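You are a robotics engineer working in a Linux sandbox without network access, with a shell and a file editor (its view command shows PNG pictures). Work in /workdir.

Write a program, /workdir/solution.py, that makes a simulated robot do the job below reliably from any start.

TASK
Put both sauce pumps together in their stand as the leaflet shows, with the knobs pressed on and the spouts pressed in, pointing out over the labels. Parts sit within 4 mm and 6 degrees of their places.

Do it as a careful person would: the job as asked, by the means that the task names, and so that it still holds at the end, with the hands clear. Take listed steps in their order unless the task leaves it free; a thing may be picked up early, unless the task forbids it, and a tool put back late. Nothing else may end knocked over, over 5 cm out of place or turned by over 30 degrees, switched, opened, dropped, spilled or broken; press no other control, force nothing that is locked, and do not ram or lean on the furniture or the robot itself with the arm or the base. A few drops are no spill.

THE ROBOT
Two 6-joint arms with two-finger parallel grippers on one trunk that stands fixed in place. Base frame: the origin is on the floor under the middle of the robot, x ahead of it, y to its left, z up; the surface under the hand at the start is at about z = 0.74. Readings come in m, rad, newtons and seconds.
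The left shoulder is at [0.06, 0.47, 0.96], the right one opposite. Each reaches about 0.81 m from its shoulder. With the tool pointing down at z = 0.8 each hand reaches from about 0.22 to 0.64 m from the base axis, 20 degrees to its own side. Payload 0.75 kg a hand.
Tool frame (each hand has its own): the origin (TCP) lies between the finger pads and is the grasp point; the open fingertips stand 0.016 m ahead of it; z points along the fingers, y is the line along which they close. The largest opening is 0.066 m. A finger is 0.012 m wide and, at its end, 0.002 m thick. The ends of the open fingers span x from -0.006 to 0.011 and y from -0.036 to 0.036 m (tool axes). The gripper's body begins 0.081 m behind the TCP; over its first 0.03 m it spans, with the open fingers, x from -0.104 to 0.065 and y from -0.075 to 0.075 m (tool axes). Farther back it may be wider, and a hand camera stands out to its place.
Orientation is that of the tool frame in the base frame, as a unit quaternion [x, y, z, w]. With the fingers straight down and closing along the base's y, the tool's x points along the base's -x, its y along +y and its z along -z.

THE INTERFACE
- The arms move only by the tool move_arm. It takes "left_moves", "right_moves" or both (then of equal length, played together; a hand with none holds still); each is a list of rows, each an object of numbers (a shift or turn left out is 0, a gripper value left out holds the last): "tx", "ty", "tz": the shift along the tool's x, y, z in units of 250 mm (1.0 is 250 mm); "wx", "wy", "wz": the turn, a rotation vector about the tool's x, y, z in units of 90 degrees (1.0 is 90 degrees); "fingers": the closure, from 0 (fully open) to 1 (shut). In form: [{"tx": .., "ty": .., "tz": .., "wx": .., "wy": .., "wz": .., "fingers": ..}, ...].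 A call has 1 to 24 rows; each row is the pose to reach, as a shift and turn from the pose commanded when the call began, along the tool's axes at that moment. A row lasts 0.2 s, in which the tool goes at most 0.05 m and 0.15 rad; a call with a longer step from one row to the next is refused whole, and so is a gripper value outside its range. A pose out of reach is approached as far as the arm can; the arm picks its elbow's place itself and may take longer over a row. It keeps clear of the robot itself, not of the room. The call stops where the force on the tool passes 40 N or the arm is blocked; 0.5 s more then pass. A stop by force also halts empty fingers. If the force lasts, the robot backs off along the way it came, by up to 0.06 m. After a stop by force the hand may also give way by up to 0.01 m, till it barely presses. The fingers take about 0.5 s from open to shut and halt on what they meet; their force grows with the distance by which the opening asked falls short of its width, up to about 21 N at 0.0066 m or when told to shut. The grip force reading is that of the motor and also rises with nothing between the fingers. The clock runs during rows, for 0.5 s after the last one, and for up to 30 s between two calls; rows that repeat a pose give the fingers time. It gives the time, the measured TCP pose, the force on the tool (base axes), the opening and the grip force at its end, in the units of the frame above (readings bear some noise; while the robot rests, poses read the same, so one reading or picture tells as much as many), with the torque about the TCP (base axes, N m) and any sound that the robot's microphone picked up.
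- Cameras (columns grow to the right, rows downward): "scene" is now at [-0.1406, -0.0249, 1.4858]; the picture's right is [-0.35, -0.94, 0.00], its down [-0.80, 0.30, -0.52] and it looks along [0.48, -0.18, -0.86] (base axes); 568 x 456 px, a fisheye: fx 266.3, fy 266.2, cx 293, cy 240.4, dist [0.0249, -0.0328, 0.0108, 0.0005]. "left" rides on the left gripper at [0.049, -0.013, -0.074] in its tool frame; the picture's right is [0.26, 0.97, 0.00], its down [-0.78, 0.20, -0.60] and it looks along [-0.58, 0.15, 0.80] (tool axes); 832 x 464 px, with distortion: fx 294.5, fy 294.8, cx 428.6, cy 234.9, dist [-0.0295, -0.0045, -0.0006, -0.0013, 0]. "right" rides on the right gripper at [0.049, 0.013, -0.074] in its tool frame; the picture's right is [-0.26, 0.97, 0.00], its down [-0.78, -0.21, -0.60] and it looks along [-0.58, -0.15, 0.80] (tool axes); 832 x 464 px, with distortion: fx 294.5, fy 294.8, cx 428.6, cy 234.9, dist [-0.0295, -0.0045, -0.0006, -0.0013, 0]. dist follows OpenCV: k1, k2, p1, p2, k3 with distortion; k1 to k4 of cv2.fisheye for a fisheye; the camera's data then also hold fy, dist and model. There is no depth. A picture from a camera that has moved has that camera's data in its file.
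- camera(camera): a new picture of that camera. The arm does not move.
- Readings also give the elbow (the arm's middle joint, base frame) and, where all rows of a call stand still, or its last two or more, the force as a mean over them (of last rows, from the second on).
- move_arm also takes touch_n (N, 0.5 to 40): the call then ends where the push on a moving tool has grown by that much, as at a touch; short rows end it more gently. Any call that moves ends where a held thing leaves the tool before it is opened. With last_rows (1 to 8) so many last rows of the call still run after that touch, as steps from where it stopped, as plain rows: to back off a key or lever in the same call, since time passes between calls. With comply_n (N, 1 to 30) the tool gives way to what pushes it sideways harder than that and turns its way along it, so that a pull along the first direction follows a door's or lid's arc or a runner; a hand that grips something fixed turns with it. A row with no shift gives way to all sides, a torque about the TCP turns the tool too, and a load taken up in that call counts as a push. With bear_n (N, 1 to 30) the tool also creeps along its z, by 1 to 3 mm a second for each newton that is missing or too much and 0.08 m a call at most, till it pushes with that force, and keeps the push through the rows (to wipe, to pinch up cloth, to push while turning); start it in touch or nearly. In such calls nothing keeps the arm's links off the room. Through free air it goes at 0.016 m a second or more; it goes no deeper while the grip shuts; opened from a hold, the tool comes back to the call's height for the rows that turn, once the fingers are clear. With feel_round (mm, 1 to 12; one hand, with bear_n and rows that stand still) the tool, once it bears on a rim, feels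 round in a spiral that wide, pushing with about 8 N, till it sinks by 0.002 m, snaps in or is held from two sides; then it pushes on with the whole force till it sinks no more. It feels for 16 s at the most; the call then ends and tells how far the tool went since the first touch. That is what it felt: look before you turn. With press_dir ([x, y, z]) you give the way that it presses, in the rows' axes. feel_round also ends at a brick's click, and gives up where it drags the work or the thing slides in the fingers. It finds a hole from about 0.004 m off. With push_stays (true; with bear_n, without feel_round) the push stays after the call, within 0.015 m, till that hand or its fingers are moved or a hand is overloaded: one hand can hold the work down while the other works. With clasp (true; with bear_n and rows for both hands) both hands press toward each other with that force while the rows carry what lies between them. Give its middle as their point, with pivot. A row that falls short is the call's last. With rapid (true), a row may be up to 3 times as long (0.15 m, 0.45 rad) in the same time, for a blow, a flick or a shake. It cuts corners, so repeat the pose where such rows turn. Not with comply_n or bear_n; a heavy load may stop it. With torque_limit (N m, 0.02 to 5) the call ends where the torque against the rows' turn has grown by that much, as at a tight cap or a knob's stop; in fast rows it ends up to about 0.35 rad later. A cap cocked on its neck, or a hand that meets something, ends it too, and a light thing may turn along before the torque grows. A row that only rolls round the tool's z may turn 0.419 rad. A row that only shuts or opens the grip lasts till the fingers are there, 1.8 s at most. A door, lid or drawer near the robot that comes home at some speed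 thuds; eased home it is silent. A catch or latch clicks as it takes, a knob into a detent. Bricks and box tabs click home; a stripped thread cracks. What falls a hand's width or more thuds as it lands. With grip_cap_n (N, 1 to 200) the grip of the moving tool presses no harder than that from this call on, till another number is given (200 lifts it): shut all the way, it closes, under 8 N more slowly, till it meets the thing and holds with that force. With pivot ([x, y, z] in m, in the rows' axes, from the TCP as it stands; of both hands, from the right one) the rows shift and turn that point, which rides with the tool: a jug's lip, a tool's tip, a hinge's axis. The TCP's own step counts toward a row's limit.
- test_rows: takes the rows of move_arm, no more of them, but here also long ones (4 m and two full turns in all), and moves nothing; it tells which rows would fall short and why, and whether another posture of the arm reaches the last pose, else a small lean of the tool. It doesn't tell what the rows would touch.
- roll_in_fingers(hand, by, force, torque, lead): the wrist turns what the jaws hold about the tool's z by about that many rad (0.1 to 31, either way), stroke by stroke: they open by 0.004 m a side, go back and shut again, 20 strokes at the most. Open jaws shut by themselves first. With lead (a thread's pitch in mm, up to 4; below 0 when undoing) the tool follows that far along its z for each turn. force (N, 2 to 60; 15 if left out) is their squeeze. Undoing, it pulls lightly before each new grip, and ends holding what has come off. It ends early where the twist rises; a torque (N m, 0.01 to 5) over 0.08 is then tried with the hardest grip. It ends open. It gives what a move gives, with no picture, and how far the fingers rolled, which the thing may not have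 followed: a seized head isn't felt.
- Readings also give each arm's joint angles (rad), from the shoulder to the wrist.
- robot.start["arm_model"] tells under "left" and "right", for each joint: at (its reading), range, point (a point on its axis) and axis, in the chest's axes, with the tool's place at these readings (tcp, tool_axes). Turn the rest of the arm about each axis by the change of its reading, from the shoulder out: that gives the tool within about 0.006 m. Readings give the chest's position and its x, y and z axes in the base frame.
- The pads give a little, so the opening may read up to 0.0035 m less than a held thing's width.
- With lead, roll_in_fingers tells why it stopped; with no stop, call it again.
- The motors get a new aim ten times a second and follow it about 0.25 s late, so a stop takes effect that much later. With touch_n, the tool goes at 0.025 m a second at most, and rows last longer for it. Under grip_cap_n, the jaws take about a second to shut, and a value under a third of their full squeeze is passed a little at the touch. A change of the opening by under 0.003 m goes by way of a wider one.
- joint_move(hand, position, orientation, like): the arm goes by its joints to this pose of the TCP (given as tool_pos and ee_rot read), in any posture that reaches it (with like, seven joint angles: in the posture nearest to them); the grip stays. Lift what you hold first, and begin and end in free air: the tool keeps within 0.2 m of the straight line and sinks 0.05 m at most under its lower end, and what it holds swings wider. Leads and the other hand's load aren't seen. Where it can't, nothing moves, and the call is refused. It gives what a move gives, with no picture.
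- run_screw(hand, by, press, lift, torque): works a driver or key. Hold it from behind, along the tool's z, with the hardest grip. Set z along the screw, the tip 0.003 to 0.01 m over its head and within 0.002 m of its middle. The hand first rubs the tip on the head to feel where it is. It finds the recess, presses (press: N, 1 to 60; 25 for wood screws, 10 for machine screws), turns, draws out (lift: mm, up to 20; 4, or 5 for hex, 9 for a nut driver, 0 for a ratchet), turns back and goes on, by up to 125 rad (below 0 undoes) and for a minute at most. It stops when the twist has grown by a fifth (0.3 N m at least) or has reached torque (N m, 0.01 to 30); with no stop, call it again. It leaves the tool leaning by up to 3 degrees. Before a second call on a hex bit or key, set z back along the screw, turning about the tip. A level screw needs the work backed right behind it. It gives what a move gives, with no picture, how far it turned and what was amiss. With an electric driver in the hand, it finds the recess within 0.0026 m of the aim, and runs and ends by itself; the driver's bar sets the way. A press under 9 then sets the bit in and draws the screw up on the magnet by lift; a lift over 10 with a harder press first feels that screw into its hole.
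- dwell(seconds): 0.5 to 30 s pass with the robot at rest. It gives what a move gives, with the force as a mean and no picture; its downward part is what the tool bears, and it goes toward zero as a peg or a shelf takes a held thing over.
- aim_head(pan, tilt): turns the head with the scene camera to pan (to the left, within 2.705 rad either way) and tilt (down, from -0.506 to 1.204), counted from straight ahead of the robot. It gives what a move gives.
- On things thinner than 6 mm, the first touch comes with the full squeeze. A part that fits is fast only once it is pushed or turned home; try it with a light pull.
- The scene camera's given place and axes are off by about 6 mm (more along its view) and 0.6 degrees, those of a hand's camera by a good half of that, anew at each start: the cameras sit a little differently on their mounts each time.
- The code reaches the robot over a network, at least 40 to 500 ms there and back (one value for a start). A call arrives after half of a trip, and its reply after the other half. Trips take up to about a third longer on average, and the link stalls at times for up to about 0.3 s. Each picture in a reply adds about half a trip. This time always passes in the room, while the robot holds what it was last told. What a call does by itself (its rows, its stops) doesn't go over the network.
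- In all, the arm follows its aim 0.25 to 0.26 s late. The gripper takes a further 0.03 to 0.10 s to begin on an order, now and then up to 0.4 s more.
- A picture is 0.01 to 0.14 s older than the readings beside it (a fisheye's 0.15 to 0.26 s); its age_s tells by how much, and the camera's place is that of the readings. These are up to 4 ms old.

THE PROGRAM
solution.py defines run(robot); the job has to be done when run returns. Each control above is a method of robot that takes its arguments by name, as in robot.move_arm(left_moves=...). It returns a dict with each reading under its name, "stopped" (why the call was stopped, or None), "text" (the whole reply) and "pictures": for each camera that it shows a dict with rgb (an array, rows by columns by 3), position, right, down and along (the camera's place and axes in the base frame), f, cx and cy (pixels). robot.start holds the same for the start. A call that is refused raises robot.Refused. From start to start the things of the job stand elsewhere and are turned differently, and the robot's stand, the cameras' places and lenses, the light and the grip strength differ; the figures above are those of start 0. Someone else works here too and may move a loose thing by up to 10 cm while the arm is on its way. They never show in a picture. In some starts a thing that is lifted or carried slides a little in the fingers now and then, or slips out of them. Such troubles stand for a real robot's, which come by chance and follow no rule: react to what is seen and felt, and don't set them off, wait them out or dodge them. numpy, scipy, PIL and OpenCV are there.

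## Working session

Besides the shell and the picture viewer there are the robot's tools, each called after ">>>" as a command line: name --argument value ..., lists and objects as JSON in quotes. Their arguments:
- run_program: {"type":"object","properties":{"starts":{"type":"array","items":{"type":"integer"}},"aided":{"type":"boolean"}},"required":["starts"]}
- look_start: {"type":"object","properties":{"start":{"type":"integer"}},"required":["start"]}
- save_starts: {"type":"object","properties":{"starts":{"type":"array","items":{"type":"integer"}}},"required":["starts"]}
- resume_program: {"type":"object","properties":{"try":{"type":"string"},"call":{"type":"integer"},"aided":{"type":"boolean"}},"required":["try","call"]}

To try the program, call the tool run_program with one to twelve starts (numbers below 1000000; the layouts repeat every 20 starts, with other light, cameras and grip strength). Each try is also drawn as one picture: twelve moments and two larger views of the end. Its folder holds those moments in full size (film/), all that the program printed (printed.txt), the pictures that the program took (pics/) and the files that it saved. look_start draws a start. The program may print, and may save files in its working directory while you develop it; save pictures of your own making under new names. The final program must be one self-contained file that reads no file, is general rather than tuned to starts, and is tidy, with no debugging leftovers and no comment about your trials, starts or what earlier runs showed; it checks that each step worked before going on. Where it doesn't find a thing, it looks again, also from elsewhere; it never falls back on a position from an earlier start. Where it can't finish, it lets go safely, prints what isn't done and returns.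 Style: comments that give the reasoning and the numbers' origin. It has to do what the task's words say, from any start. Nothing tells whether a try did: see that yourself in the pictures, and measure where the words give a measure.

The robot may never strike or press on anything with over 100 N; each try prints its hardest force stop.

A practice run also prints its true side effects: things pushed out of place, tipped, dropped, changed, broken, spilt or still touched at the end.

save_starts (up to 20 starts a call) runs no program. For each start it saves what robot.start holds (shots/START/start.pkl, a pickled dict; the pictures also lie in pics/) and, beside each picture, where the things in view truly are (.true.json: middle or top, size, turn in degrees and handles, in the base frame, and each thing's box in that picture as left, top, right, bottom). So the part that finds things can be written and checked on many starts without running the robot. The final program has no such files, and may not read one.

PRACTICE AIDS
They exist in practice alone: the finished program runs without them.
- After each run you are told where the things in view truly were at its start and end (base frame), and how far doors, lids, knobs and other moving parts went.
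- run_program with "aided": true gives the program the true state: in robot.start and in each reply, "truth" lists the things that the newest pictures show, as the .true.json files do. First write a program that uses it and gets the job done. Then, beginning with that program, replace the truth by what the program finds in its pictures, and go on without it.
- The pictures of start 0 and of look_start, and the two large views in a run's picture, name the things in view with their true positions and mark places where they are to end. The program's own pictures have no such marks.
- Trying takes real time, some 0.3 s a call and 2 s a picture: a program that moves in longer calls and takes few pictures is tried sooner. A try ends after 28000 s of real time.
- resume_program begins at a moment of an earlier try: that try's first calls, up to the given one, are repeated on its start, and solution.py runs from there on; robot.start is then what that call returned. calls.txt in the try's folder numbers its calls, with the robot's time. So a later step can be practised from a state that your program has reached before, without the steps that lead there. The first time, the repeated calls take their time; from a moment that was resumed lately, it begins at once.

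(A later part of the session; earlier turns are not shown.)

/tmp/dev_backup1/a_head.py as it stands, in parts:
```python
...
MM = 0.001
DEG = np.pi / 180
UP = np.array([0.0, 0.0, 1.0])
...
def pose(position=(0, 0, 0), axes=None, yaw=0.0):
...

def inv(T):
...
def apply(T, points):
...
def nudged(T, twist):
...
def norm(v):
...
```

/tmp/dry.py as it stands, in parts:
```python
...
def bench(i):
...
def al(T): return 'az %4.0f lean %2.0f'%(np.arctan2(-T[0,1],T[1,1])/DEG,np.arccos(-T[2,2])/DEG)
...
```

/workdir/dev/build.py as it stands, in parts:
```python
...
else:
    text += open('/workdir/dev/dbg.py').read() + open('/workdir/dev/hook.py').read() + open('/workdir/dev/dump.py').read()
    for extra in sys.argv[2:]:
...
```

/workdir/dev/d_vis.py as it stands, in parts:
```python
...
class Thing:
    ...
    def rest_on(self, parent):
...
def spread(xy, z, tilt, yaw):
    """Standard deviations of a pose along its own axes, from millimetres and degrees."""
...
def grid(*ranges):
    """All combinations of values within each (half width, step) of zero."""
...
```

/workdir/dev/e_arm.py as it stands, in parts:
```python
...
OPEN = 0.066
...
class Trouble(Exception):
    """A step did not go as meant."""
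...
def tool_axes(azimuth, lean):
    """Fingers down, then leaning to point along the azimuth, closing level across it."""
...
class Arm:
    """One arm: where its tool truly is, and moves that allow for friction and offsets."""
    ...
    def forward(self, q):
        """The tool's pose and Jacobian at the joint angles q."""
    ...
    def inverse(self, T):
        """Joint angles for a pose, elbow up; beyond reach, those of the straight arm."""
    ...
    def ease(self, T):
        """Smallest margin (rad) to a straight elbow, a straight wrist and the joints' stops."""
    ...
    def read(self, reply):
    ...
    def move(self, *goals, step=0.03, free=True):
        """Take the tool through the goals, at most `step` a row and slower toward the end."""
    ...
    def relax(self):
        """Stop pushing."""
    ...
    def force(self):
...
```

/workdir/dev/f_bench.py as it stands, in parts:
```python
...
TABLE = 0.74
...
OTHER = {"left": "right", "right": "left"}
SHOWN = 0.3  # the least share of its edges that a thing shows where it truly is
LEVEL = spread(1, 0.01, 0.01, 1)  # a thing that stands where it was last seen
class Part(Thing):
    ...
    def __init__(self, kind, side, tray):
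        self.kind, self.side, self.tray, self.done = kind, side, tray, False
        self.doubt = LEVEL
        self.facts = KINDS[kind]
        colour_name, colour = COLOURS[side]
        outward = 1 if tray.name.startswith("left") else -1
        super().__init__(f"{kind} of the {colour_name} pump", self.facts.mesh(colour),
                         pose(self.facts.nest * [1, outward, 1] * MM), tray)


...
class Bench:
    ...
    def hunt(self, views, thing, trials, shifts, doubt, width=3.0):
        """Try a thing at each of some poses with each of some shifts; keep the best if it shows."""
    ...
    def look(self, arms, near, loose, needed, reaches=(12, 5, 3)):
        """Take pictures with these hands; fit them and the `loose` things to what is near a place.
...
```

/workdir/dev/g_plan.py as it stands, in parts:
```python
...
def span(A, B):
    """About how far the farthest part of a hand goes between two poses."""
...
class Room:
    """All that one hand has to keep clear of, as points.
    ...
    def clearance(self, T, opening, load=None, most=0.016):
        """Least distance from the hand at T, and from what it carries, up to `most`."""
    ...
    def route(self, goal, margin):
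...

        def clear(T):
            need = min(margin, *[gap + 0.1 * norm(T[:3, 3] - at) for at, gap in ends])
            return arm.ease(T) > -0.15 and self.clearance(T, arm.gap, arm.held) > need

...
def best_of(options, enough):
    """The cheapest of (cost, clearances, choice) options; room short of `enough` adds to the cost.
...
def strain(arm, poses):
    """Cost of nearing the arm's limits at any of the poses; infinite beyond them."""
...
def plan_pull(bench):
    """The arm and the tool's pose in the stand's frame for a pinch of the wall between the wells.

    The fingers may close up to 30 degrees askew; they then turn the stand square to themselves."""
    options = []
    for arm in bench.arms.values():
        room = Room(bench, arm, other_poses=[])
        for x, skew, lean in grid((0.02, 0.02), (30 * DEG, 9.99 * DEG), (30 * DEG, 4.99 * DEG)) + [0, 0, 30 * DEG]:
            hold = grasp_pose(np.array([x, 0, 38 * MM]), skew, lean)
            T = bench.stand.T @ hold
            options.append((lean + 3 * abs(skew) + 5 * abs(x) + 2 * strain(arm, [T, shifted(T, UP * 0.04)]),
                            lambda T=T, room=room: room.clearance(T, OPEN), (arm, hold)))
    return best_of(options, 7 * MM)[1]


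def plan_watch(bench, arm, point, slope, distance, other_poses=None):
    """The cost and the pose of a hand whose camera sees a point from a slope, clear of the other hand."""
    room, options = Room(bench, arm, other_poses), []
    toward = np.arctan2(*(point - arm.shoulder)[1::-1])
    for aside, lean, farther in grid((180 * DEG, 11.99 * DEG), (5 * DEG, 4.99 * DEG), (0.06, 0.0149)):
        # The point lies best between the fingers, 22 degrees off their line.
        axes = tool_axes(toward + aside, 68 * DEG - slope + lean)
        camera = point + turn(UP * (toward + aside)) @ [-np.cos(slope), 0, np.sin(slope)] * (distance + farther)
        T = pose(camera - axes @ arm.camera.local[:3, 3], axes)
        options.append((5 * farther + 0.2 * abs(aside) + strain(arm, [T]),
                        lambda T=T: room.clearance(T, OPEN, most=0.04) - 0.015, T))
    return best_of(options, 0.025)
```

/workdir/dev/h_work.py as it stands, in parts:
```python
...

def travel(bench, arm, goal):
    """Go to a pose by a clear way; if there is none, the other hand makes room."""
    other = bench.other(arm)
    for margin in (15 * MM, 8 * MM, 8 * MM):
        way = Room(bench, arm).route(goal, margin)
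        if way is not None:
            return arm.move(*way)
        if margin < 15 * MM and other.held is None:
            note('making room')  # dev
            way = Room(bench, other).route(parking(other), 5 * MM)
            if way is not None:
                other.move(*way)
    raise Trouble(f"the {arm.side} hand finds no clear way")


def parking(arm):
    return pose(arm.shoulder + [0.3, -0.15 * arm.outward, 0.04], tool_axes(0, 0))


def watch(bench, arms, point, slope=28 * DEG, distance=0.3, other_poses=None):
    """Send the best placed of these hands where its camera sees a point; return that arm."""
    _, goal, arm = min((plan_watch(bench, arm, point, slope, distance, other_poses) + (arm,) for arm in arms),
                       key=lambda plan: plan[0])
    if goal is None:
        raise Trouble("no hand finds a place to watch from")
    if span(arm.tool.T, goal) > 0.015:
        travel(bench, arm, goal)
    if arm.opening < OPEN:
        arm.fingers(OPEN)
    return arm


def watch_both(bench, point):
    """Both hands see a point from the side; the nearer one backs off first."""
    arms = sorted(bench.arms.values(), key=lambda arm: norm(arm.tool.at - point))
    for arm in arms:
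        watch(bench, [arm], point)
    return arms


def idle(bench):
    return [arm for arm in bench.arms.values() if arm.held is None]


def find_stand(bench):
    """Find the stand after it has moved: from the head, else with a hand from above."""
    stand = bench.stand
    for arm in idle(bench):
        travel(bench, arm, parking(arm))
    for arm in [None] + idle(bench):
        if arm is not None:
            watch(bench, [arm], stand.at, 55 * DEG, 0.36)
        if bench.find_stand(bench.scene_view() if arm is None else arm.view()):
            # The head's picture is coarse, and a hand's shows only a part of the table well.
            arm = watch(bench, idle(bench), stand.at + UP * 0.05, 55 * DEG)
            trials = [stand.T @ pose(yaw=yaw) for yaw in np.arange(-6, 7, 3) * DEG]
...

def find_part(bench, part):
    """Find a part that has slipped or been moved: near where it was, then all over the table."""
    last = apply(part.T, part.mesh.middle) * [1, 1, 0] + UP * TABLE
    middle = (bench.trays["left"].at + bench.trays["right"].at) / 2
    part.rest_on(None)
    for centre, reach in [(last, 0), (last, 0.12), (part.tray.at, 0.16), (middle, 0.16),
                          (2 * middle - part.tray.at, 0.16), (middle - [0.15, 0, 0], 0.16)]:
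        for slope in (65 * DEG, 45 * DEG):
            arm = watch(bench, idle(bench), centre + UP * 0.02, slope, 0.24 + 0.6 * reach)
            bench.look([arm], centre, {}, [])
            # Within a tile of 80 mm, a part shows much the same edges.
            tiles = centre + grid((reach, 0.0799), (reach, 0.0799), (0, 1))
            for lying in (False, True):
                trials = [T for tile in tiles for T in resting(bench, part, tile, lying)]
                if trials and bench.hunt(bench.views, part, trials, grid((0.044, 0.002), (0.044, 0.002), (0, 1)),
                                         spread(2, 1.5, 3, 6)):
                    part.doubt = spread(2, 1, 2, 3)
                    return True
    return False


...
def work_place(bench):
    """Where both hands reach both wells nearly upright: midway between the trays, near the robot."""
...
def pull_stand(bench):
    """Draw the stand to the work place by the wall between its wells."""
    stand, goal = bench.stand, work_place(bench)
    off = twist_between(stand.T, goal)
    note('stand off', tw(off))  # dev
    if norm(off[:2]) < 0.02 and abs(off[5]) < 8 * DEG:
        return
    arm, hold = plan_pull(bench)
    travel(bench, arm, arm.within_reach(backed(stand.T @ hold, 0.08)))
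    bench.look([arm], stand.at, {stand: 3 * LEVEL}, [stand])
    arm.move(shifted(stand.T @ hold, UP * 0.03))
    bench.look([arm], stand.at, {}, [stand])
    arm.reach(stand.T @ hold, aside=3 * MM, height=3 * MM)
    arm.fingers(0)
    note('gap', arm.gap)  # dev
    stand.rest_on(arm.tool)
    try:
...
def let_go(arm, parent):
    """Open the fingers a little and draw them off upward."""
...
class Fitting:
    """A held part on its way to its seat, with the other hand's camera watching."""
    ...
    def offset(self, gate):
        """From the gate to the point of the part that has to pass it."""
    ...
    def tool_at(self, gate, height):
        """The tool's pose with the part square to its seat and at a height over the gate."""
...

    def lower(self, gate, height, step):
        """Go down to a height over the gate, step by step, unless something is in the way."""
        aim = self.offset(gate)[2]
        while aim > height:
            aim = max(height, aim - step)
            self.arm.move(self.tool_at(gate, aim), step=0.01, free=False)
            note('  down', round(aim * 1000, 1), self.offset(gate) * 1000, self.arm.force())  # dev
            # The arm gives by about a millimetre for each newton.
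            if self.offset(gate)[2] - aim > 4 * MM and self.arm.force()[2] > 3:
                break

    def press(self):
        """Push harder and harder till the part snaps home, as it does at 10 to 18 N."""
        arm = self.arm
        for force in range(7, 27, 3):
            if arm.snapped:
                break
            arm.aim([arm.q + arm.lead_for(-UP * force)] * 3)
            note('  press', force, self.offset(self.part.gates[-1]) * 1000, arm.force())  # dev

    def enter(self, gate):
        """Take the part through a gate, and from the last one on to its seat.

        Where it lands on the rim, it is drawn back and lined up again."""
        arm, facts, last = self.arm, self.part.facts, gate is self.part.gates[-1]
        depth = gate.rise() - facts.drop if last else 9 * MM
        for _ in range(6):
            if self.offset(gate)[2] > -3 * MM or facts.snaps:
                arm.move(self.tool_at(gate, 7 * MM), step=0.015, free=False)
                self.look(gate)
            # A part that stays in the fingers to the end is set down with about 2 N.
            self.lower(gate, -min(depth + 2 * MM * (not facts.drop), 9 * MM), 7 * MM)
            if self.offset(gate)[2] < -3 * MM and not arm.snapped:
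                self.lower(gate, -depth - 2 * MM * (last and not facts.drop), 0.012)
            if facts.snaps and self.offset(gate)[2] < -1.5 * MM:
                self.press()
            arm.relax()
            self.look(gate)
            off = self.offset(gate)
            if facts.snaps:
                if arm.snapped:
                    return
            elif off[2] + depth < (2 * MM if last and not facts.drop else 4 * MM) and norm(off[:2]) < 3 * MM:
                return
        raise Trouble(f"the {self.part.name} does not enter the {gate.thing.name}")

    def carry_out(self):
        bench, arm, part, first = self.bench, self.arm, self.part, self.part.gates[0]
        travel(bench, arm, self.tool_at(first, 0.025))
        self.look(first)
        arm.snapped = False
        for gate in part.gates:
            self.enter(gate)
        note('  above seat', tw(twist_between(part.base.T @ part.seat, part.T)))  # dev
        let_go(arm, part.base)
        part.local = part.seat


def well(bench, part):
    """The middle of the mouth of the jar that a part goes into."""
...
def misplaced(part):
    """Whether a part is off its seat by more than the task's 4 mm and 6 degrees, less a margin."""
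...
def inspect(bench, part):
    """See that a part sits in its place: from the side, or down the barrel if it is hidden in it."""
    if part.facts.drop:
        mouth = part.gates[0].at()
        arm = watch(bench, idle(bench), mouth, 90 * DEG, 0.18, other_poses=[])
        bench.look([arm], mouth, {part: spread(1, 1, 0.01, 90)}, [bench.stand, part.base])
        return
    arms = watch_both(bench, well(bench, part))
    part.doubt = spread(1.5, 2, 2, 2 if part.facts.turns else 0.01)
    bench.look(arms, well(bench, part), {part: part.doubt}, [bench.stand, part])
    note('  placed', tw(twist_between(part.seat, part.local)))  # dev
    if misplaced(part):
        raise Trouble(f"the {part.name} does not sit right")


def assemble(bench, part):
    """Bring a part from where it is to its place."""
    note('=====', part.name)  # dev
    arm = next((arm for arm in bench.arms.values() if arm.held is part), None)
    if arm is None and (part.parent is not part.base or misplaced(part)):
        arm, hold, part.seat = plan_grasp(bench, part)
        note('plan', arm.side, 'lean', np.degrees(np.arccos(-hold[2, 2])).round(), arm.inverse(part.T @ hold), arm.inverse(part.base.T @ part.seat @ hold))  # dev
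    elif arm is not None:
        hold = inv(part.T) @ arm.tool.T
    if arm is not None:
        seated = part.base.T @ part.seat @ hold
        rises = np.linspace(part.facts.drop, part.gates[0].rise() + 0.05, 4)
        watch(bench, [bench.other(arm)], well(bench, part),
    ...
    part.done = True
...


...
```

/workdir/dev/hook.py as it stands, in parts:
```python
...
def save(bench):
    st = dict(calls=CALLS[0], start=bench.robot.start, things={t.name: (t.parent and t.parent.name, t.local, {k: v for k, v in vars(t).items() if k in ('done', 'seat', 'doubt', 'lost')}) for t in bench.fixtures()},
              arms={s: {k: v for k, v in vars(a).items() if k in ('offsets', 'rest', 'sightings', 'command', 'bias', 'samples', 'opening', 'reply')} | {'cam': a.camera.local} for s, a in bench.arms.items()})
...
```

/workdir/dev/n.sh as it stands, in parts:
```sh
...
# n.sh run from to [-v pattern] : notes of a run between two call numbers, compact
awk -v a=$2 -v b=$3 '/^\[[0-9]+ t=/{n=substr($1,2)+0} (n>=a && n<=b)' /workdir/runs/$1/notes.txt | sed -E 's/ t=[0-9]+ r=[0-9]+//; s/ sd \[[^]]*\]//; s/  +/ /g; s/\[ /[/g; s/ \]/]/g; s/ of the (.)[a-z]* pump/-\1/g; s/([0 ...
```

```bash
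cd /workdir; export OMP_NUM_THREADS=1; python - <<'E'
p='/workdir/dev/h_work.py'; s=open(p).read()
a=s.index('    def lower(self, gate'); b=s.index('    def press(self)')
s=s[:a]+'''    def go(self, gate, height, step):
        """Go to a height over the gate, downward step by step; tell whether the way was free."""
        aim = max(self.offset(gate)[2], height + step / 2)
        while aim > height:
            aim = max(height, aim - step)
            self.arm.move(self.tool_at(gate, aim), step=0.01, free=False)
            note('  down', round(aim * 1000, 1), self.offset(gate) * 1000, self.arm.force())  # dev
            # The arm gives by about a millimetre for each newton.
            if self.offset(gate)[2] - aim > 4 * MM and self.arm.force()[2] > 3:
                return False
        return True

'''+s[b:]
a=s.index('    def enter(self, gate'); b=s.index('    def carry_out(self)')
s=s[:a]+'''    def enter(self, gate):
        """Take the part through a gate, and from the last one on to its seat.

        Where it lands on the rim, it is drawn back and lined up again."""
        arm, facts, last = self.arm, self.part.facts, gate is self.part.gates[-1]
        depth = gate.rise() - facts.drop if last else 9 * MM
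        # Aimed 2 mm too deep, a part is set down with about 2 N.
        deepest = depth + 2 * MM * (last and not facts.drop)
        for _ in range(6):
            self.go(gate, 7 * MM, 0.018)
            self.look(gate)
            self.go(gate, -min(deepest, 7 * MM), 7 * MM)
            if deepest > 7 * MM and self.offset(gate)[2] < -3 * MM and not arm.snapped:
                self.go(gate, -deepest, 0.012)
            if facts.snaps and self.offset(gate)[2] < -1.5 * MM:
                self.press()
            arm.relax()
            if arm.snapped:
                return
            self.look(gate)
            off = self.offset(gate) + UP * depth
            if not facts.snaps and norm(off[:2]) < 3 * MM and abs(off[2]) < (2.5 * MM if last else 5 * MM):
                return
        raise Trouble(f"the {self.part.name} does not enter the {gate.thing.name}")

'''+s[b:]
s=s.replace('''        let_go(arm, part.base)
        part.local = part.seat
''','''        part.snapped = arm.snapped
        part.local = inv(part.parent.T) @ part.base.T @ part.seat
        let_go(arm, part.base)
''')
s=s.replace('''    if misplaced(part):
        raise Trouble(f"the {part.name} does not sit right")''','''    if misplaced(part) and not part.snapped:
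        raise Trouble(f"the {part.name} does not sit right")''')
s=s.replace('''    if arm is None and (part.parent is not part.base or misplaced(part)):''','''    if arm is None and not part.snapped and (part.parent is not part.base or misplaced(part)):''')
s=s.replace('''        bench.look([arm], mouth, {part: spread(1, 1, 0.01, 90)}, [bench.stand, part.base])
''','''        bench.look([arm], mouth, {part: spread(1, 1, 0.01, 90)}, [bench.stand, part.base])
        part.local = part.seat
''')
s=s.replace('''    arm, hold = plan_pull(bench)
''','''    arm, hold = plan_pull(bench)
''')
s=s.replace('''def find_part(bench, part):
    """Find a part that has slipped or been moved: near where it was, then all over the table."""
    last = apply(part.T, part.mesh.middle) * [1, 1, 0] + UP * TABLE
    middle = (bench.trays["left"].at + bench.trays["right"].at) / 2
    part.rest_on(None)
''','''def find_at_seat(bench, part):
    """Find a part in its seat, or stuck on the way into it."""
    arms = [watch(bench, [arm], well(bench, part), 40 * DEG) for arm in idle(bench)]
    bench.look(arms, well(bench, part), {}, [bench.stand])
    part.rest_on(part.base)
    trials = [part.base.T @ nudged(part.seat, np.r_[UP * rise, tilt, 0])
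              for rise in np.arange(0, part.gates[0].rise() + 0.01, 0.02) for tilt in grid(*[(7 * DEG, 6.99 * DEG)] * 2)]
    shifts = grid((0.006, 0.002), (0.006, 0.002), (0.01, 0.002))
    return bench.hunt(bench.views, part, trials, shifts, spread(2, 2, 4, 4))


def find_part(bench, part):
    """Find a part that has slipped or been moved: near where it was, then all over the table."""
    last = apply(part.T, part.mesh.middle) * [1, 1, 0] + UP * TABLE
    middle = (bench.trays["left"].at + bench.trays["right"].at) / 2
    if norm((last - well(bench, part))[:2]) < 0.06 and find_at_seat(bench, part):
        return True
    part.rest_on(None)
''')
open(p,'w').write(s)
p='/workdir/dev/f_bench.py'; s=open(p).read()
s=s.replace("        self.doubt = LEVEL\n","        self.doubt, self.snapped = LEVEL, False\n").replace("SHOWN = 0.3 ","SHOWN = 0.18 ")
open(p,'w').write(s)
p='/workdir/dev/g_plan.py'; s=open(p).read()
s=s.replace('''    return best_of(options, 7 * MM)[1]
''','''    choice = best_of(options, 7 * MM)[1]
    if choice is None:
        raise Trouble("no hand can take hold of the stand")
    return choice
''')
open(p,'w').write(s)
p='/workdir/dev/hook.py'; s=open(p).read()
s=s.replace("'doubt', 'lost')","'doubt', 'lost', 'snapped')")
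open(p,'w').write(s)
E
cat > /tmp/dry2.py <<'E'
exec(open('/tmp/dry.py').read().split("if __name__")[0]); exec(open('/workdir/dev/h_work.py').read())
def note(*a):
    if a[0] in ('making room','plan'): print(*a)
def save(b): pass
def truth_now(b): pass
def tw(v): return np.r_[np.asarray(v[:3]) / MM, np.asarray(v[3:]) / DEG]
def setT(arm,T):
    Tm=arm.forward(arm.inverse(T))[0]
    arm.read(arm.reply|{arm.side+'_tool_pos':Tm[:3,3],arm.side+'_ee_rot':Rotation.from_matrix(Tm[:3,:3]).as_quat(),arm.side+'_mean force':np.zeros(3)})
def follow(self,path,free):
    setT(self,self.forward(path[-1])[0]); self.fingers(self.opening,True)
def fingers(self,o,keep=False):
    self.opening=o; g=o if o>0 else (self.gap if keep else W[0]); self.read(self.reply|{self.side+'_finger_gap':g})
Arm.aim=lambda s,a,**k:None; Arm.follow=follow; Arm.fingers=fingers; Bench.look=lambda *a:[]
def press(self): self.arm.snapped=True
Fitting.press=press
W=[0]; V=int(os.environ.get('V',0)) if 'os' in dir() else 0
import os; V=int(os.environ.get('V',0))
oroute=Room.route
def route(self,goal,m):
    t0=time.time(); r=oroute(self,goal,m)
    if r is None: print('   NO ROUTE',self.arm.side,m); return
    if V: print('   route',self.arm.side,[p[:3,3].round(2).tolist() for p in [self.arm.tool.T]+r],'end clr %.0f'%(1000*self.clearance(goal,self.arm.gap,self.arm.held)),'ease %.2f'%self.arm.ease(goal),al(goal),'%.1fs'%(time.time()-t0))
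    return r
Room.route=route
for i in map(int,sys.argv[1:]):
    b=bench(i); b.stand.T=work_place(b); print(b.stand.at); t0=time.time()
    for a in b.arms.values(): setT(a,pose((0.36,0.25*a.outward-0.05,0.99),tool_axes(0,0)))
    for part in b.parts.values():
        W[0]=part.facts.width; print(part.name,end=' '); assemble(b,part)
    print('%.0fs'%(time.time()-t0))
E
V=1 python /tmp/dry2.py 0 2>&1 | cut -c1-190 | sed -n '14,50p;$p'
```

```text
barrel of the red pump plan left lean 30.0 [-0.39  1.16  0.66  0.09  0.8  -0.18] [-0.83  0.89  1.17 -0.52  0.75  1.07]
   route right [[0.29, -0.16, 0.93], [0.39, -0.13, 0.94]] end clr 16 ease 0.32 az   78 lean 45 0.1s
   route left [[0.37, 0.03, 0.93], [0.67, 0.23, 0.89]] end clr 16 ease 0.32 az  -15 lean 30 0.1s
   route left [[0.68, 0.23, 0.87], [0.67, 0.23, 0.96], [0.4, 0.0, 0.96], [0.4, 0.0, 0.96]] end clr 16 ease 0.60 az  -90 lean 30 0.2s
   route left [[0.4, 0.0, 0.88], [0.39, 0.13, 0.93]] end clr 16 ease 0.37 az  -78 lean 35 0.1s
   route right [[0.39, -0.13, 0.94], [0.29, -0.08, 0.93]] end clr 16 ease 0.33 az   30 lean 35 0.1s
barrel of the yellow pump plan right lean 30.0 [ 0.22  1.03  0.92  0.03  0.66 -0.06] [ 0.67  0.69  1.53  0.67  0.69 -1.38]
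   route left [[0.39, 0.13, 0.93], [0.4, 0.03, 0.94]] end clr 16 ease 0.35 az  -83 lean 45 0.0s
   route right [[0.29, -0.08, 0.93], [0.67, -0.33, 0.89]] end clr 16 ease 0.45 az   15 lean 30 0.1s
   route right [[0.68, -0.33, 0.87], [0.68, -0.33, 0.96], [0.4, -0.1, 0.96], [0.4, -0.1, 0.96]] end clr 16 ease 0.66 az   90 lean 30 0.2s
   route right [[0.4, -0.1, 0.88], [0.29, -0.16, 0.93]] end clr 16 ease 0.31 az   23 lean 35 0.1s
   route left [[0.4, 0.03, 0.94], [0.37, 0.03, 0.93]] end clr 16 ease 0.28 az  -71 lean 35 0.0s
ball of the red pump plan left lean 10.0 [-0.66  0.91  1.29 -0.03  0.77  0.15] [-0.94  1.11  0.88 -0.02  0.97  0.12]
   route right [[0.29, -0.16, 0.93], [0.3, -0.08, 0.94]] end clr 16 ease 0.29 az   30 lean 40 0.1s
   route left [[0.37, 0.03, 0.93], [0.46, 0.15, 0.83]] end clr 16 ease 0.56 az  -45 lean 10 0.1s
   route left [[0.47, 0.15, 0.81], [0.47, 0.15, 0.88], [0.4, -0.0, 0.88], [0.4, -0.0, 0.88]] end clr 16 ease 0.35 az  -60 lean 10 0.2s
   NO ROUTE right 0.015
   NO ROUTE right 0.008
making room
   route left [[0.4, -0.0, 0.9], [0.36, 0.32, 1.0]] end clr 16 ease 0.74 az   -0 lean  0 0.1s
   route right [[0.3, -0.08, 0.94], [0.4, -0.03, 0.89]] end clr 16 ease 0.35 az  -54 lean 17 0.2s
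ball of the yellow pump plan right lean 0.0 [ 0.5   0.86  1.39  0.    0.89 -0.03] [0.83 0.97 1.16 0.   1.01 0.04]
   route left [[0.36, 0.32, 1.0], [0.3, -0.02, 0.93]] end clr 16 ease 0.34 az  -35 lean 40 0.1s
   route right [[0.4, -0.03, 0.89], [0.4, -0.03, 0.89], [0.47, -0.25, 0.89], [0.47, -0.25, 0.83]] end clr 16 ease 0.61 az   30 lean  0 0.2s
   route right [[0.47, -0.25, 0.81], [0.47, -0.25, 0.88], [0.4, -0.1, 0.88], [0.4, -0.1, 0.88]] end clr 16 ease 0.55 az   45 lean  0 0.2s
   route right [[0.4, -0.1, 0.9], [0.43, -0.11, 0.91]] end clr 16 ease 0.27 az   -1 lean 17 0.1s
spring of the red pump plan left lean 10.0 [-0.59  1.09  0.9   0.01  0.97 -0.08] [-0.94  1.05  0.87 -0.02  1.05  0.12]
   route right [[0.43, -0.11, 0.91], [0.38, -0.16, 0.96]] end clr 16 ease 0.40 az   78 lean 45 0.2s
   route left [[0.3, -0.02, 0.93], [0.54, 0.15, 0.84]] end clr 16 ease 0.37 az  -30 lean 10 0.2s
   route left [[0.54, 0.15, 0.82], [0.54, 0.15, 0.9], [0.4, -0.0, 0.9], [0.4, -0.0, 0.9]] end clr 16 ease 0.31 az  -60 lean 10 0.3s
   NO ROUTE right 0.015
   NO ROUTE right 0.008
making room
   route left [[0.4, -0.0, 0.9], [0.36, 0.32, 1.0]] end clr 16 ease 0.74 az   -0 lean  0 0.2s
   route right [[0.38, -0.16, 0.96], [0.4, -0.03, 0.89]] end clr 16 ease 0.35 az  -54 lean 17 0.2s
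spring of the yellow pump plan right lean 0.0 [ 0.43  1.04  0.99  0.    1.11 -0.09] [0.83 0.9  1.15 0.   1.09 0.04]
   route left [[0.36, 0.32, 1.0], [0.31, -0.02, 0.94]] end clr 16 ease 0.30 az  -35 lean 45 0.1s
55s
```

```bash
cd /workdir; export OMP_NUM_THREADS=1; python - <<'E'
p='/workdir/dev/h_work.py'; s=open(p).read()
a=s.index('def travel(bench'); b=s.index('def watch_both(')
s=s[:a]+'''def parking(arm):
    return pose(arm.shoulder + [0.3, -0.15 * arm.outward, 0.04], tool_axes(0, 0))


def make_room(bench, arm):
    """Park the other hand, if it is empty and can get away."""
    other = bench.other(arm)
    note('making room')  # dev
    way = Room(bench, other).route(parking(other), 5 * MM)
    if way is not None and other.held is None:
        other.move(*way)


def travel(bench, arm, goal):
    """Go to a pose by a clear way."""
    way = Room(bench, arm).route(goal, 15 * MM) or Room(bench, arm).route(goal, 8 * MM)
    if way is None:
        make_room(bench, arm)
        way = Room(bench, arm).route(goal, 8 * MM) or Room(bench, arm).route(goal, 4 * MM)
    if way is None:
        raise Trouble(f"the {arm.side} hand finds no clear way")
    arm.move(*way)


def watch(bench, arms, point, slope=28 * DEG, distance=0.3, other_poses=None):
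    """Send the best placed of these hands where its camera sees a point; return that arm."""
    _, goal, arm = min((plan_watch(bench, arm, point, slope, distance, other_poses) + (arm,) for arm in arms),
                       key=lambda plan: plan[0])
    if goal is None:
        make_room(bench, arm)
        goal = plan_watch(bench, arm, point, slope, distance)[1]
    if goal is None:
        raise Trouble("no hand finds a place to watch from")
    if span(arm.tool.T, goal) > 0.015:
        travel(bench, arm, goal)
    if arm.opening < OPEN:
        arm.fingers(OPEN)
    return arm


'''+s[b:]
s=s.replace("arm = watch(bench, idle(bench), mouth, 90 * DEG, 0.18, other_poses=[])","arm = watch(bench, idle(bench), mouth, 90 * DEG, 0.18)")
s=s.replace('''    arms = sorted(bench.arms.values(), key=lambda arm: norm(arm.tool.at - point))
    for arm in arms:
        watch(bench, [arm], point)
    return arms
''','''    return [watch(bench, [arm], point) for arm in sorted(idle(bench), key=lambda arm: norm(arm.tool.at - point))]
''')
open(p,'w').write(s)
p='/workdir/dev/g_plan.py'; s=open(p).read()
s=s.replace("options.append((5 * farther + 0.2 * abs(aside) + strain(arm, [T]),","options.append((5 * farther + 0.2 * abs(aside) + span(arm.tool.T, T) + strain(arm, [T]),")
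s=s.replace('''
        def clear(T):''','''        if ends[1][1] < 0:
            return None

        def clear(T):''')
open(p,'w').write(s)
E
python /tmp/dry2.py 0 5 2>&1 | cut -c1-130 | sed -E 's/ of the (.)[a-z]* pump/-\1/g; s/\[.*//' | tr '\n' ';'; python dev/build.py dev
```

```text
;jar-r plan left lean 20.0 ;jar-y plan right lean 15.0 ;barrel-r plan left lean 30.0 ;barrel-y plan right lean 30.0 ;ball-r plan left lean 10.0 ;ball-y plan right lean 0.0 ;spring-r plan left lean 10.0 ;spring-y plan right lean 0.0 ;piston-r plan right lean 30.0 ;piston-y plan left lean 35.0 ;lid-r plan left lean 15.0 ;lid-y plan right lean 0.0 ;spout-r plan left lean 15.0 ;spout-y plan right lean 10.0 ;knob-r plan right lean 15.0 ;knob-y plan left lean 35.0 ;71s;;jar-r plan left lean 20.0 ;jar-y plan right lean 5.0 ;barrel-r plan left lean 30.0 ;barrel-y plan right lean 15.0 ;ball-r plan left lean 5.0 ;ball-y plan right lean 0.0 ;spring-r plan left lean 10.0 ;spring-y plan right lean 0.0 ;piston-r plan right lean 20.0 ;piston-y plan left lean 35.0 ;lid-r plan left lean 10.0 ;lid-y plan right lean 0.0 ;spout-r plan left lean 15.0 ;spout-y plan right lean 0.0 ;knob-r plan right lean 15.0 ;knob-y plan left lean 35.0 ;72s;1717 lines
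```

>>> run_program --starts '[0,1,2,5,6,7,8,9]' --aided true

```text
start 0: the program ran to its end; ended at 734 s after 382 calls; force stops 0; side effects: none; picture: runs/012_start0/film.png
truly, at the start (base frame, m): pump stand middle [0.525, -0.061, 0.765], turned -106.0 degrees; red jar middle [0.66, 0.3, 0.791], turned -90.0 degrees; pump barrel middle [0.685, 0.225, 0.788], turned -90.0 degrees; valve ball middle [0.465, 0.15, 0.762], turned -90.0 degrees; pump spring middle [0.54, 0.15, 0.762], turned -90.0 degrees; red piston middle [0.675, -0.25, 0.784], turned -90.0 degrees; pump lid middle [0.515, 0.3, 0.756], turned -90.0 degrees; yellow jar middle [0.66, -0.4, 0.791], turned -90.0 degrees; pump barrel middle [0.685, -0.325, 0.788], turned -90.0 degrees; valve ball middle [0.465, -0.25, 0.762], turned -90.0 degrees; pump spring middle [0.54, -0.25, 0.762], turned -90.0 degrees; yellow piston middle [0.675, 0.15, 0.784], turned -90.0 degrees; pump lid middle [0.515, -0.4, 0.756], turned -90.0 degrees; pump spout middle [0.579, 0.218, 0.77], turned -90.0 degrees; red knob middle [0.475, -0.318, 0.756], turned -90.0 degrees; pump spout middle [0.579, -0.318, 0.77], turned -90.0 degrees
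truly, at the end (base frame, m): pump stand middle [0.422, -0.043, 0.765], turned -88.0 degrees; red jar middle [0.42, 0.006, 0.795], turned -88.0 degrees; pump barrel middle [0.42, 0.005, 0.796], turned -162.0 degrees; red piston middle [0.42, 0.005, 0.85], turned -43.0 degrees; pump lid middle [0.515, 0.3, 0.756], turned -90.0 degrees; yellow jar middle [0.425, -0.092, 0.795], turned -88.0 degrees; pump barrel middle [0.424, -0.092, 0.796], turned -13.0 degrees; yellow piston middle [0.424, -0.092, 0.85], turned -116.0 degrees; pump lid middle [0.515, -0.4, 0.756], turned -90.0 degrees; pump spout middle [0.579, 0.218, 0.77], turned -90.0 degrees; red knob middle [0.475, -0.318, 0.756], turned -90.0 degrees; pump spout middle [0.579, -0.318, 0.77], turned -90.0 degrees; yellow knob middle [0.475, 0.218, 0.756], turned -90.0 degrees; sauce pump set parts tray middle [0.575, -0.33, 0.762], turned -90.0 degrees; sauce pump set parts tray middle [0.575, 0.23, 0.762], turned -90.0 degrees
ke
    travel(bench, arm, arm.within_reach(backed(part.T @ hold, 0.06)))
    ~~~~~~^^^^^^^^^^^^^^^^^^^^^^^^^^^^^^^^^^^^^^^^^^^^^^^^^^^^^^^^^^^
  File "solution.py", line 1219, in travel
    raise Trouble(f"the {arm.side} hand finds no clear way")
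<run_path>.Trouble: the left hand finds no clear way

start 1: the program ran to its end; ended at 864 s after 514 calls; force stops 0; side effects: none; picture: runs/012_start1/film.png
truly, at the start (base frame, m): pump stand middle [0.546, -0.052, 0.765], turned -85.0 degrees; red jar middle [0.645, 0.307, 0.791], turned -87.0 degrees; pump barrel middle [0.674, 0.234, 0.788], turned -87.0 degrees; valve ball middle [0.459, 0.146, 0.762], turned -87.0 degrees; pump spring middle [0.534, 0.151, 0.762], turned -87.0 degrees; red piston middle [0.661, -0.256, 0.784], turned -89.0 degrees; pump lid middle [0.5, 0.299, 0.756], turned -87.0 degrees; yellow jar middle [0.65, -0.407, 0.791], turned -89.0 degrees; pump barrel middle [0.673, -0.331, 0.788], turned -89.0 degrees; valve ball middle [0.451, -0.261, 0.762], turned -89.0 degrees; pump spring middle [0.526, -0.259, 0.762], turned -89.0 degrees; yellow piston middle [0.669, 0.159, 0.784], turned -87.0 degrees; pump lid middle [0.505, -0.41, 0.756], turned -89.0 degrees; pump spout middle [0.569, 0.221, 0.77], turned -87.0 degrees; red knob middle [0.463, -0.329, 0.756], turned -89.0 degrees; pump spout middle [0.567, -0.326, 0.77], turned -89.0 degrees
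truly, at the end (base frame, m): pump stand middle [0.408, -0.054, 0.765], turned -90.0 degrees; red jar middle [0.408, -0.005, 0.795], turned -90.0 degrees; red piston middle [0.409, -0.005, 0.85], turned -58.0 degrees; pump lid middle [0.409, -0.006, 0.848], turned -89.0 degrees; yellow jar middle [0.409, -0.104, 0.795], turned -89.0 degrees; yellow piston middle [0.409, -0.103, 0.85], turned -117.0 degrees; pump lid middle [0.409, -0.104, 0.848], turned -89.0 degrees; pump spout middle [0.357, -0.006, 0.873], turned -89.0 degrees; red knob middle [0.409, -0.005, 0.894], turned -117.0 degrees; pump spout middle [0.357, -0.105, 0.873], turned -89.0 degrees; yellow knob middle [0.409, -0.103, 0.894], turned -163.0 degrees; sauce pump set parts tray middle [0.563, -0.338, 0.762], turned -89.0 degrees; sauce pump set parts tray middle [0.564, 0.233, 0.762], turned -87.0 degrees

start 2: the program ran to its end; ended at 1047 s after 543 calls; force stops 0; side effects: none; picture: runs/012_start2/film.png
truly, at the start (base frame, m): pump stand middle [0.557, -0.049, 0.765], turned -79.0 degrees; red jar middle [0.66, 0.3, 0.791], turned -90.0 degrees; pump barrel middle [0.685, 0.225, 0.788], turned -90.0 degrees; valve ball middle [0.465, 0.15, 0.762], turned -90.0 degrees; pump spring middle [0.54, 0.15, 0.762], turned -90.0 degrees; red piston middle [0.618, -0.238, 0.784], turned -84.0 degrees; pump lid middle [0.515, 0.3, 0.756], turned -90.0 degrees; yellow jar middle [0.618, -0.389, 0.791], turned -84.0 degrees; pump barrel middle [0.635, -0.312, 0.788], turned -84.0 degrees; valve ball middle [0.409, -0.26, 0.762], turned -84.0 degrees; pump spring middle [0.483, -0.252, 0.762], turned -84.0 degrees; yellow piston middle [0.675, 0.15, 0.784], turned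 -90.0 degrees; pump lid middle [0.474, -0.404, 0.756], turned -84.0 degrees; pump spout middle [0.579, 0.218, 0.77], turned -90.0 degrees; red knob middle [0.426, -0.327, 0.756], turned -84.0 degrees; pump spout middle [0.529, -0.316, 0.77], turned -84.0 degrees
truly, at the end (base frame, m): pump stand middle [0.399, -0.054, 0.765], turned -90.0 degrees; red jar middle [0.399, -0.005, 0.795], turned -90.0 degrees; red piston middle [0.4, -0.005, 0.85], turned -57.0 degrees; pump lid middle [0.399, -0.005, 0.848], turned -89.0 degrees; yellow jar middle [0.398, -0.105, 0.795], turned -90.0 degrees; yellow piston middle [0.399, -0.105, 0.85], turned -119.0 degrees; pump lid middle [0.398, -0.105, 0.848], turned -90.0 degrees; pump spout middle [0.347, -0.006, 0.873], turned -89.0 degrees; red knob middle [0.4, -0.005, 0.894], turned 2.0 degrees; pump spout middle [0.346, -0.105, 0.873], turned -90.0 degrees; yellow knob middle [0.399, -0.105, 0.894], turned -165.0 degrees; sauce pump set parts tray middle [0.575, 0.23, 0.762], turned -90.0 degrees; sauce pump set parts tray middle [0.526, -0.328, 0.762], turned -84.0 degrees

start 5: the program ran to its end; ended at 857 s after 459 calls; force stops 0; side effects: pumps spout0 is still touched; picture: runs/012_start5/film.png
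truly, at the start (base frame, m): pump stand middle [0.592, -0.041, 0.765], turned -78.0 degrees; red jar middle [0.66, 0.3, 0.791], turned -90.0 degrees; pump barrel middle [0.685, 0.225, 0.788], turned -90.0 degrees; valve ball middle [0.465, 0.15, 0.762], turned -90.0 degrees; pump spring middle [0.54, 0.15, 0.762], turned -90.0 degrees; red piston middle [0.641, -0.247, 0.784], turned -95.0 degrees; pump lid middle [0.515, 0.3, 0.756], turned -90.0 degrees; yellow jar middle [0.614, -0.395, 0.791], turned -95.0 degrees; pump barrel middle [0.645, -0.323, 0.788], turned -95.0 degrees; valve ball middle [0.432, -0.23, 0.762], turned -95.0 degrees; pump spring middle [0.507, -0.236, 0.762], turned -95.0 degrees; yellow piston middle [0.675, 0.15, 0.784], turned -90.0 degrees; pump lid middle [0.469, -0.384, 0.756], turned -95.0 degrees; pump spout middle [0.579, 0.218, 0.77], turned -90.0 degrees; red knob middle [0.436, -0.299, 0.756], turned -95.0 degrees; pump spout middle [0.54, -0.307, 0.77], turned -95.0 degrees
truly, at the end (base frame, m): pump stand middle [0.399, -0.041, 0.765], turned -90.0 degrees; red jar middle [0.4, 0.008, 0.795], turned -90.0 degrees; red piston middle [0.401, 0.008, 0.85], turned -61.0 degrees; pump lid middle [0.401, 0.008, 0.848], turned -90.0 degrees; yellow jar middle [0.4, -0.09, 0.795], turned -90.0 degrees; yellow piston middle [0.4, -0.09, 0.85], turned -120.0 degrees; pump lid middle [0.4, -0.09, 0.848], turned -91.0 degrees; pump spout middle [0.359, 0.005, 0.88], turned -103.0 degrees; red knob middle [0.436, -0.299, 0.756], turned -95.0 degrees; yellow knob middle [0.475, 0.218, 0.756], turned -90.0 degrees; sauce pump set parts tray middle [0.535, -0.319, 0.762], turned -95.0 degrees; sauce pump set parts tray middle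 [0.575, 0.23, 0.762], turned -90.0 degrees
solution.py", line 1356, in persist
    raise last
  File "solution.py", line 1348, in persist
    recover(bench)
    ~~~~~~~^^^^^^^
  File "solution.py", line 1340, in recover
    raise Trouble(f"the {thing.name} is not to be found")
<run_path>.Trouble: the spout of the red pump is not to be found

start 6: the program ran to its end; ended at 929 s after 532 calls; force stops 0; side effects: none; picture: runs/012_start6/film.png
truly, at the start (base frame, m): pump stand middle [0.572, -0.059, 0.765], turned -98.0 degrees; red jar middle [0.654, 0.309, 0.791], turned -91.0 degrees; pump barrel middle [0.678, 0.233, 0.788], turned -91.0 degrees; valve ball middle [0.457, 0.161, 0.762], turned -91.0 degrees; pump spring middle [0.532, 0.16, 0.762], turned -91.0 degrees; red piston middle [0.665, -0.251, 0.784], turned -88.0 degrees; pump lid middle [0.509, 0.31, 0.756], turned -91.0 degrees; yellow jar middle [0.655, -0.401, 0.791], turned -88.0 degrees; pump barrel middle [0.677, -0.325, 0.788], turned -88.0 degrees; valve ball middle [0.455, -0.258, 0.762], turned -88.0 degrees; pump spring middle [0.53, -0.255, 0.762], turned -88.0 degrees; yellow piston middle [0.667, 0.158, 0.784], turned -91.0 degrees; pump lid middle [0.51, -0.406, 0.756], turned -88.0 degrees; pump spout middle [0.572, 0.228, 0.77], turned -91.0 degrees; red knob middle [0.467, -0.326, 0.756], turned -88.0 degrees; pump spout middle [0.571, -0.322, 0.77], turned -88.0 degrees
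truly, at the end (base frame, m): pump stand middle [0.403, -0.051, 0.765], turned -90.0 degrees; red jar middle [0.404, -0.001, 0.795], turned -90.0 degrees; red piston middle [0.405, -0.002, 0.85], turned -46.0 degrees; pump lid middle [0.405, -0.001, 0.848], turned -90.0 degrees; yellow jar middle [0.404, -0.1, 0.795], turned -90.0 degrees; yellow piston middle [0.404, -0.1, 0.85], turned -120.0 degrees; pump lid middle [0.405, -0.099, 0.848], turned 90.0 degrees; pump spout middle [0.352, -0.001, 0.873], turned -90.0 degrees; red knob middle [0.405, -0.002, 0.894], turned -105.0 degrees; pump spout middle [0.457, -0.1, 0.874], turned 90.0 degrees; yellow knob middle [0.404, -0.1, 0.894], turned -180.0 degrees; sauce pump set parts tray middle [0.567, -0.335, 0.762], turned -88.0 degrees; sauce pump set parts tray middle [0.568, 0.24, 0.762], turned -91.0 degrees

start 7: the program ran to its end; ended at 917 s after 543 calls; force stops 0; side effects: none; picture: runs/012_start7/film.png
truly, at the start (base frame, m): pump stand middle [0.6, -0.038, 0.765], turned -91.0 degrees; red jar middle [0.657, 0.316, 0.791], turned -91.0 degrees; pump barrel middle [0.681, 0.24, 0.788], turned -91.0 degrees; valve ball middle [0.459, 0.169, 0.762], turned -91.0 degrees; pump spring middle [0.534, 0.168, 0.762], turned -91.0 degrees; red piston middle [0.661, -0.245, 0.784], turned -91.0 degrees; pump lid middle [0.512, 0.318, 0.756], turned -91.0 degrees; yellow jar middle [0.643, -0.395, 0.791], turned -91.0 degrees; pump barrel middle [0.67, -0.32, 0.788], turned -91.0 degrees; valve ball middle [0.451, -0.242, 0.762], turned -91.0 degrees; pump spring middle [0.526, -0.243, 0.762], turned -91.0 degrees; yellow piston middle [0.669, 0.165, 0.784], turned -91.0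 degrees; pump lid middle [0.498, -0.393, 0.756], turned -91.0 degrees; pump spout middle [0.574, 0.235, 0.77], turned -91.0 degrees; red knob middle [0.46, -0.31, 0.756], turned -91.0 degrees; pump spout middle [0.563, -0.312, 0.77], turned -91.0 degrees
truly, at the end (base frame, m): pump stand middle [0.409, -0.033, 0.765], turned -91.0 degrees; red jar middle [0.411, 0.016, 0.795], turned -91.0 degrees; red piston middle [0.411, 0.015, 0.85], turned -47.0 degrees; pump lid middle [0.412, 0.016, 0.848], turned -90.0 degrees; yellow jar middle [0.408, -0.083, 0.795], turned -91.0 degrees; yellow piston middle [0.408, -0.082, 0.85], turned -121.0 degrees; pump lid middle [0.408, -0.083, 0.848], turned -91.0 degrees; pump spout middle [0.36, 0.016, 0.874], turned -91.0 degrees; red knob middle [0.411, 0.015, 0.894], turned -108.0 degrees; pump spout middle [0.356, -0.082, 0.874], turned -91.0 degrees; yellow knob middle [0.408, -0.082, 0.894], turned 179.0 degrees; sauce pump set parts tray middle [0.559, -0.324, 0.762], turned -91.0 degrees; sauce pump set parts tray middle [0.571, 0.248, 0.762], turned -91.0 degrees

start 8: the program ran to its end; ended at 999 s after 458 calls; force stops 0; side effects: pumps lid1 is still touched; picture: runs/012_start8/film.png
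truly, at the start (base frame, m): pump stand middle [0.506, -0.03, 0.765], turned -93.0 degrees; red jar middle [0.66, 0.3, 0.791], turned -90.0 degrees; pump barrel middle [0.685, 0.225, 0.788], turned -90.0 degrees; valve ball middle [0.465, 0.15, 0.762], turned -90.0 degrees; pump spring middle [0.54, 0.15, 0.762], turned -90.0 degrees; red piston middle [0.64, -0.241, 0.784], turned -92.0 degrees; pump lid middle [0.515, 0.3, 0.756], turned -90.0 degrees; yellow jar middle [0.62, -0.391, 0.791], turned -92.0 degrees; pump barrel middle [0.647, -0.317, 0.788], turned -92.0 degrees; valve ball middle [0.43, -0.235, 0.762], turned -92.0 degrees; pump spring middle [0.505, -0.237, 0.762], turned -92.0 degrees; yellow piston middle [0.675, 0.15, 0.784], turned -90.0 degrees; pump lid middle [0.475, -0.386, 0.756], turned -92.0 degrees; pump spout middle [0.579, 0.218, 0.77], turned -90.0 degrees; red knob middle [0.438, -0.303, 0.756], turned -92.0 degrees; pump spout middle [0.541, -0.306, 0.77], turned -92.0 degrees
truly, at the end (base frame, m): pump stand middle [0.391, -0.041, 0.765], turned -90.0 degrees; red jar middle [0.393, 0.009, 0.795], turned -90.0 degrees; red piston middle [0.392, 0.008, 0.85], turned -63.0 degrees; pump lid middle [0.392, 0.009, 0.848], turned -90.0 degrees; yellow jar middle [0.392, -0.09, 0.795], turned -90.0 degrees; pump barrel middle [0.394, -0.091, 0.796], turned -15.0 degrees; yellow piston middle [0.398, -0.093, 0.852], turned -116.0 degrees; pump lid middle [0.4, -0.094, 0.862], turned -88.0 degrees; pump spout middle [0.579, 0.218, 0.77], turned -90.0 degrees; red knob middle [0.438, -0.303, 0.756], turned -92.0 degrees; pump spout middle [0.541, -0.306, 0.77], turned -92.0 degrees; yellow knob middle [0.475, 0.218, 0.756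], turned -90.0 degrees; sauce pump set parts tray middle [0.537, -0.318, 0.762], turned -92.0 degrees; sauce pump set parts tray middle [0.575, 0.23, 0.762], turned -90.0 degrees
 "solution.py", line 1538, in carry_out
    travel(bench, arm, self.tool_at(first, 0.025))
    ~~~~~~^^^^^^^^^^^^^^^^^^^^^^^^^^^^^^^^^^^^^^^^
  File "solution.py", line 1219, in travel
    raise Trouble(f"the {arm.side} hand finds no clear way")
<run_path>.Trouble: the right hand finds no clear way

start 9: the program ran to its end; ended at 228 s after 98 calls; force stops 0; side effects: none; picture: runs/012_start9/film.png
truly, at the start (base frame, m): pump stand middle [0.572, -0.045, 0.765], turned -77.0 degrees; red jar middle [0.66, 0.3, 0.791], turned -90.0 degrees; pump barrel middle [0.685, 0.225, 0.788], turned -90.0 degrees; valve ball middle [0.465, 0.15, 0.762], turned -90.0 degrees; pump spring middle [0.54, 0.15, 0.762], turned -90.0 degrees; red piston middle [0.652, -0.262, 0.784], turned -87.0 degrees; pump lid middle [0.515, 0.3, 0.756], turned -90.0 degrees; yellow jar middle [0.646, -0.412, 0.791], turned -87.0 degrees; pump barrel middle [0.666, -0.336, 0.788], turned -87.0 degrees; valve ball middle [0.443, -0.273, 0.762], turned -87.0 degrees; pump spring middle [0.517, -0.269, 0.762], turned -87.0 degrees; yellow piston middle [0.675, 0.15, 0.784], turned -90.0 degrees; pump lid middle [0.501, -0.42, 0.756], turned -87.0 degrees; pump spout middle [0.579, 0.218, 0.77], turned -90.0 degrees; red knob middle [0.456, -0.341, 0.756], turned -87.0 degrees; pump spout middle [0.56, -0.335, 0.77], turned -87.0 degrees
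truly, at the end (base frame, m): pump stand middle [0.646, -0.063, 0.765], turned -80.0 degrees; red jar middle [0.66, 0.3, 0.791], turned -90.0 degrees; pump barrel middle [0.685, 0.225, 0.788], turned -90.0 degrees; valve ball middle [0.465, 0.15, 0.762], turned -90.0 degrees; pump spring middle [0.54, 0.15, 0.762], turned -90.0 degrees; pump lid middle [0.515, 0.3, 0.756], turned -90.0 degrees; yellow jar middle [0.646, -0.412, 0.791], turned -87.0 degrees; yellow piston middle [0.675, 0.15, 0.784], turned -90.0 degrees; pump lid middle [0.501, -0.42, 0.756], turned -87.0 degrees; pump spout middle [0.579, 0.218, 0.77], turned -90.0 degrees; red knob middle [0.456, -0.341, 0.756], turned -87.0 degrees; pump spout middle [0.56, -0.335, 0.77], turned -87.0 degrees; yellow knob middle [0.475, 0.218, 0.756], turned -90.0 degrees; sauce pump set leaflet middle [0.871, -0.043, 0.873], turned -89.0 degrees; sauce pump set parts tray middle [0.557, -0.347, 0.762], turned -87.0 degrees; sauce pump set parts tray middle [0.575, 0.23, 0.762], turned -90.0 degrees
             ~~~~~~~^^^^^^^^^^^^^^^^^^^
  File "solution.py", line 1356, in persist
    raise last
  File "solution.py", line 1349, in persist
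    return step(bench, *arguments)
  File "solution.py", line 1405, in pull_stand
    raise Missing(stand)
<run_path>.Missing: the stand is not where it was
```

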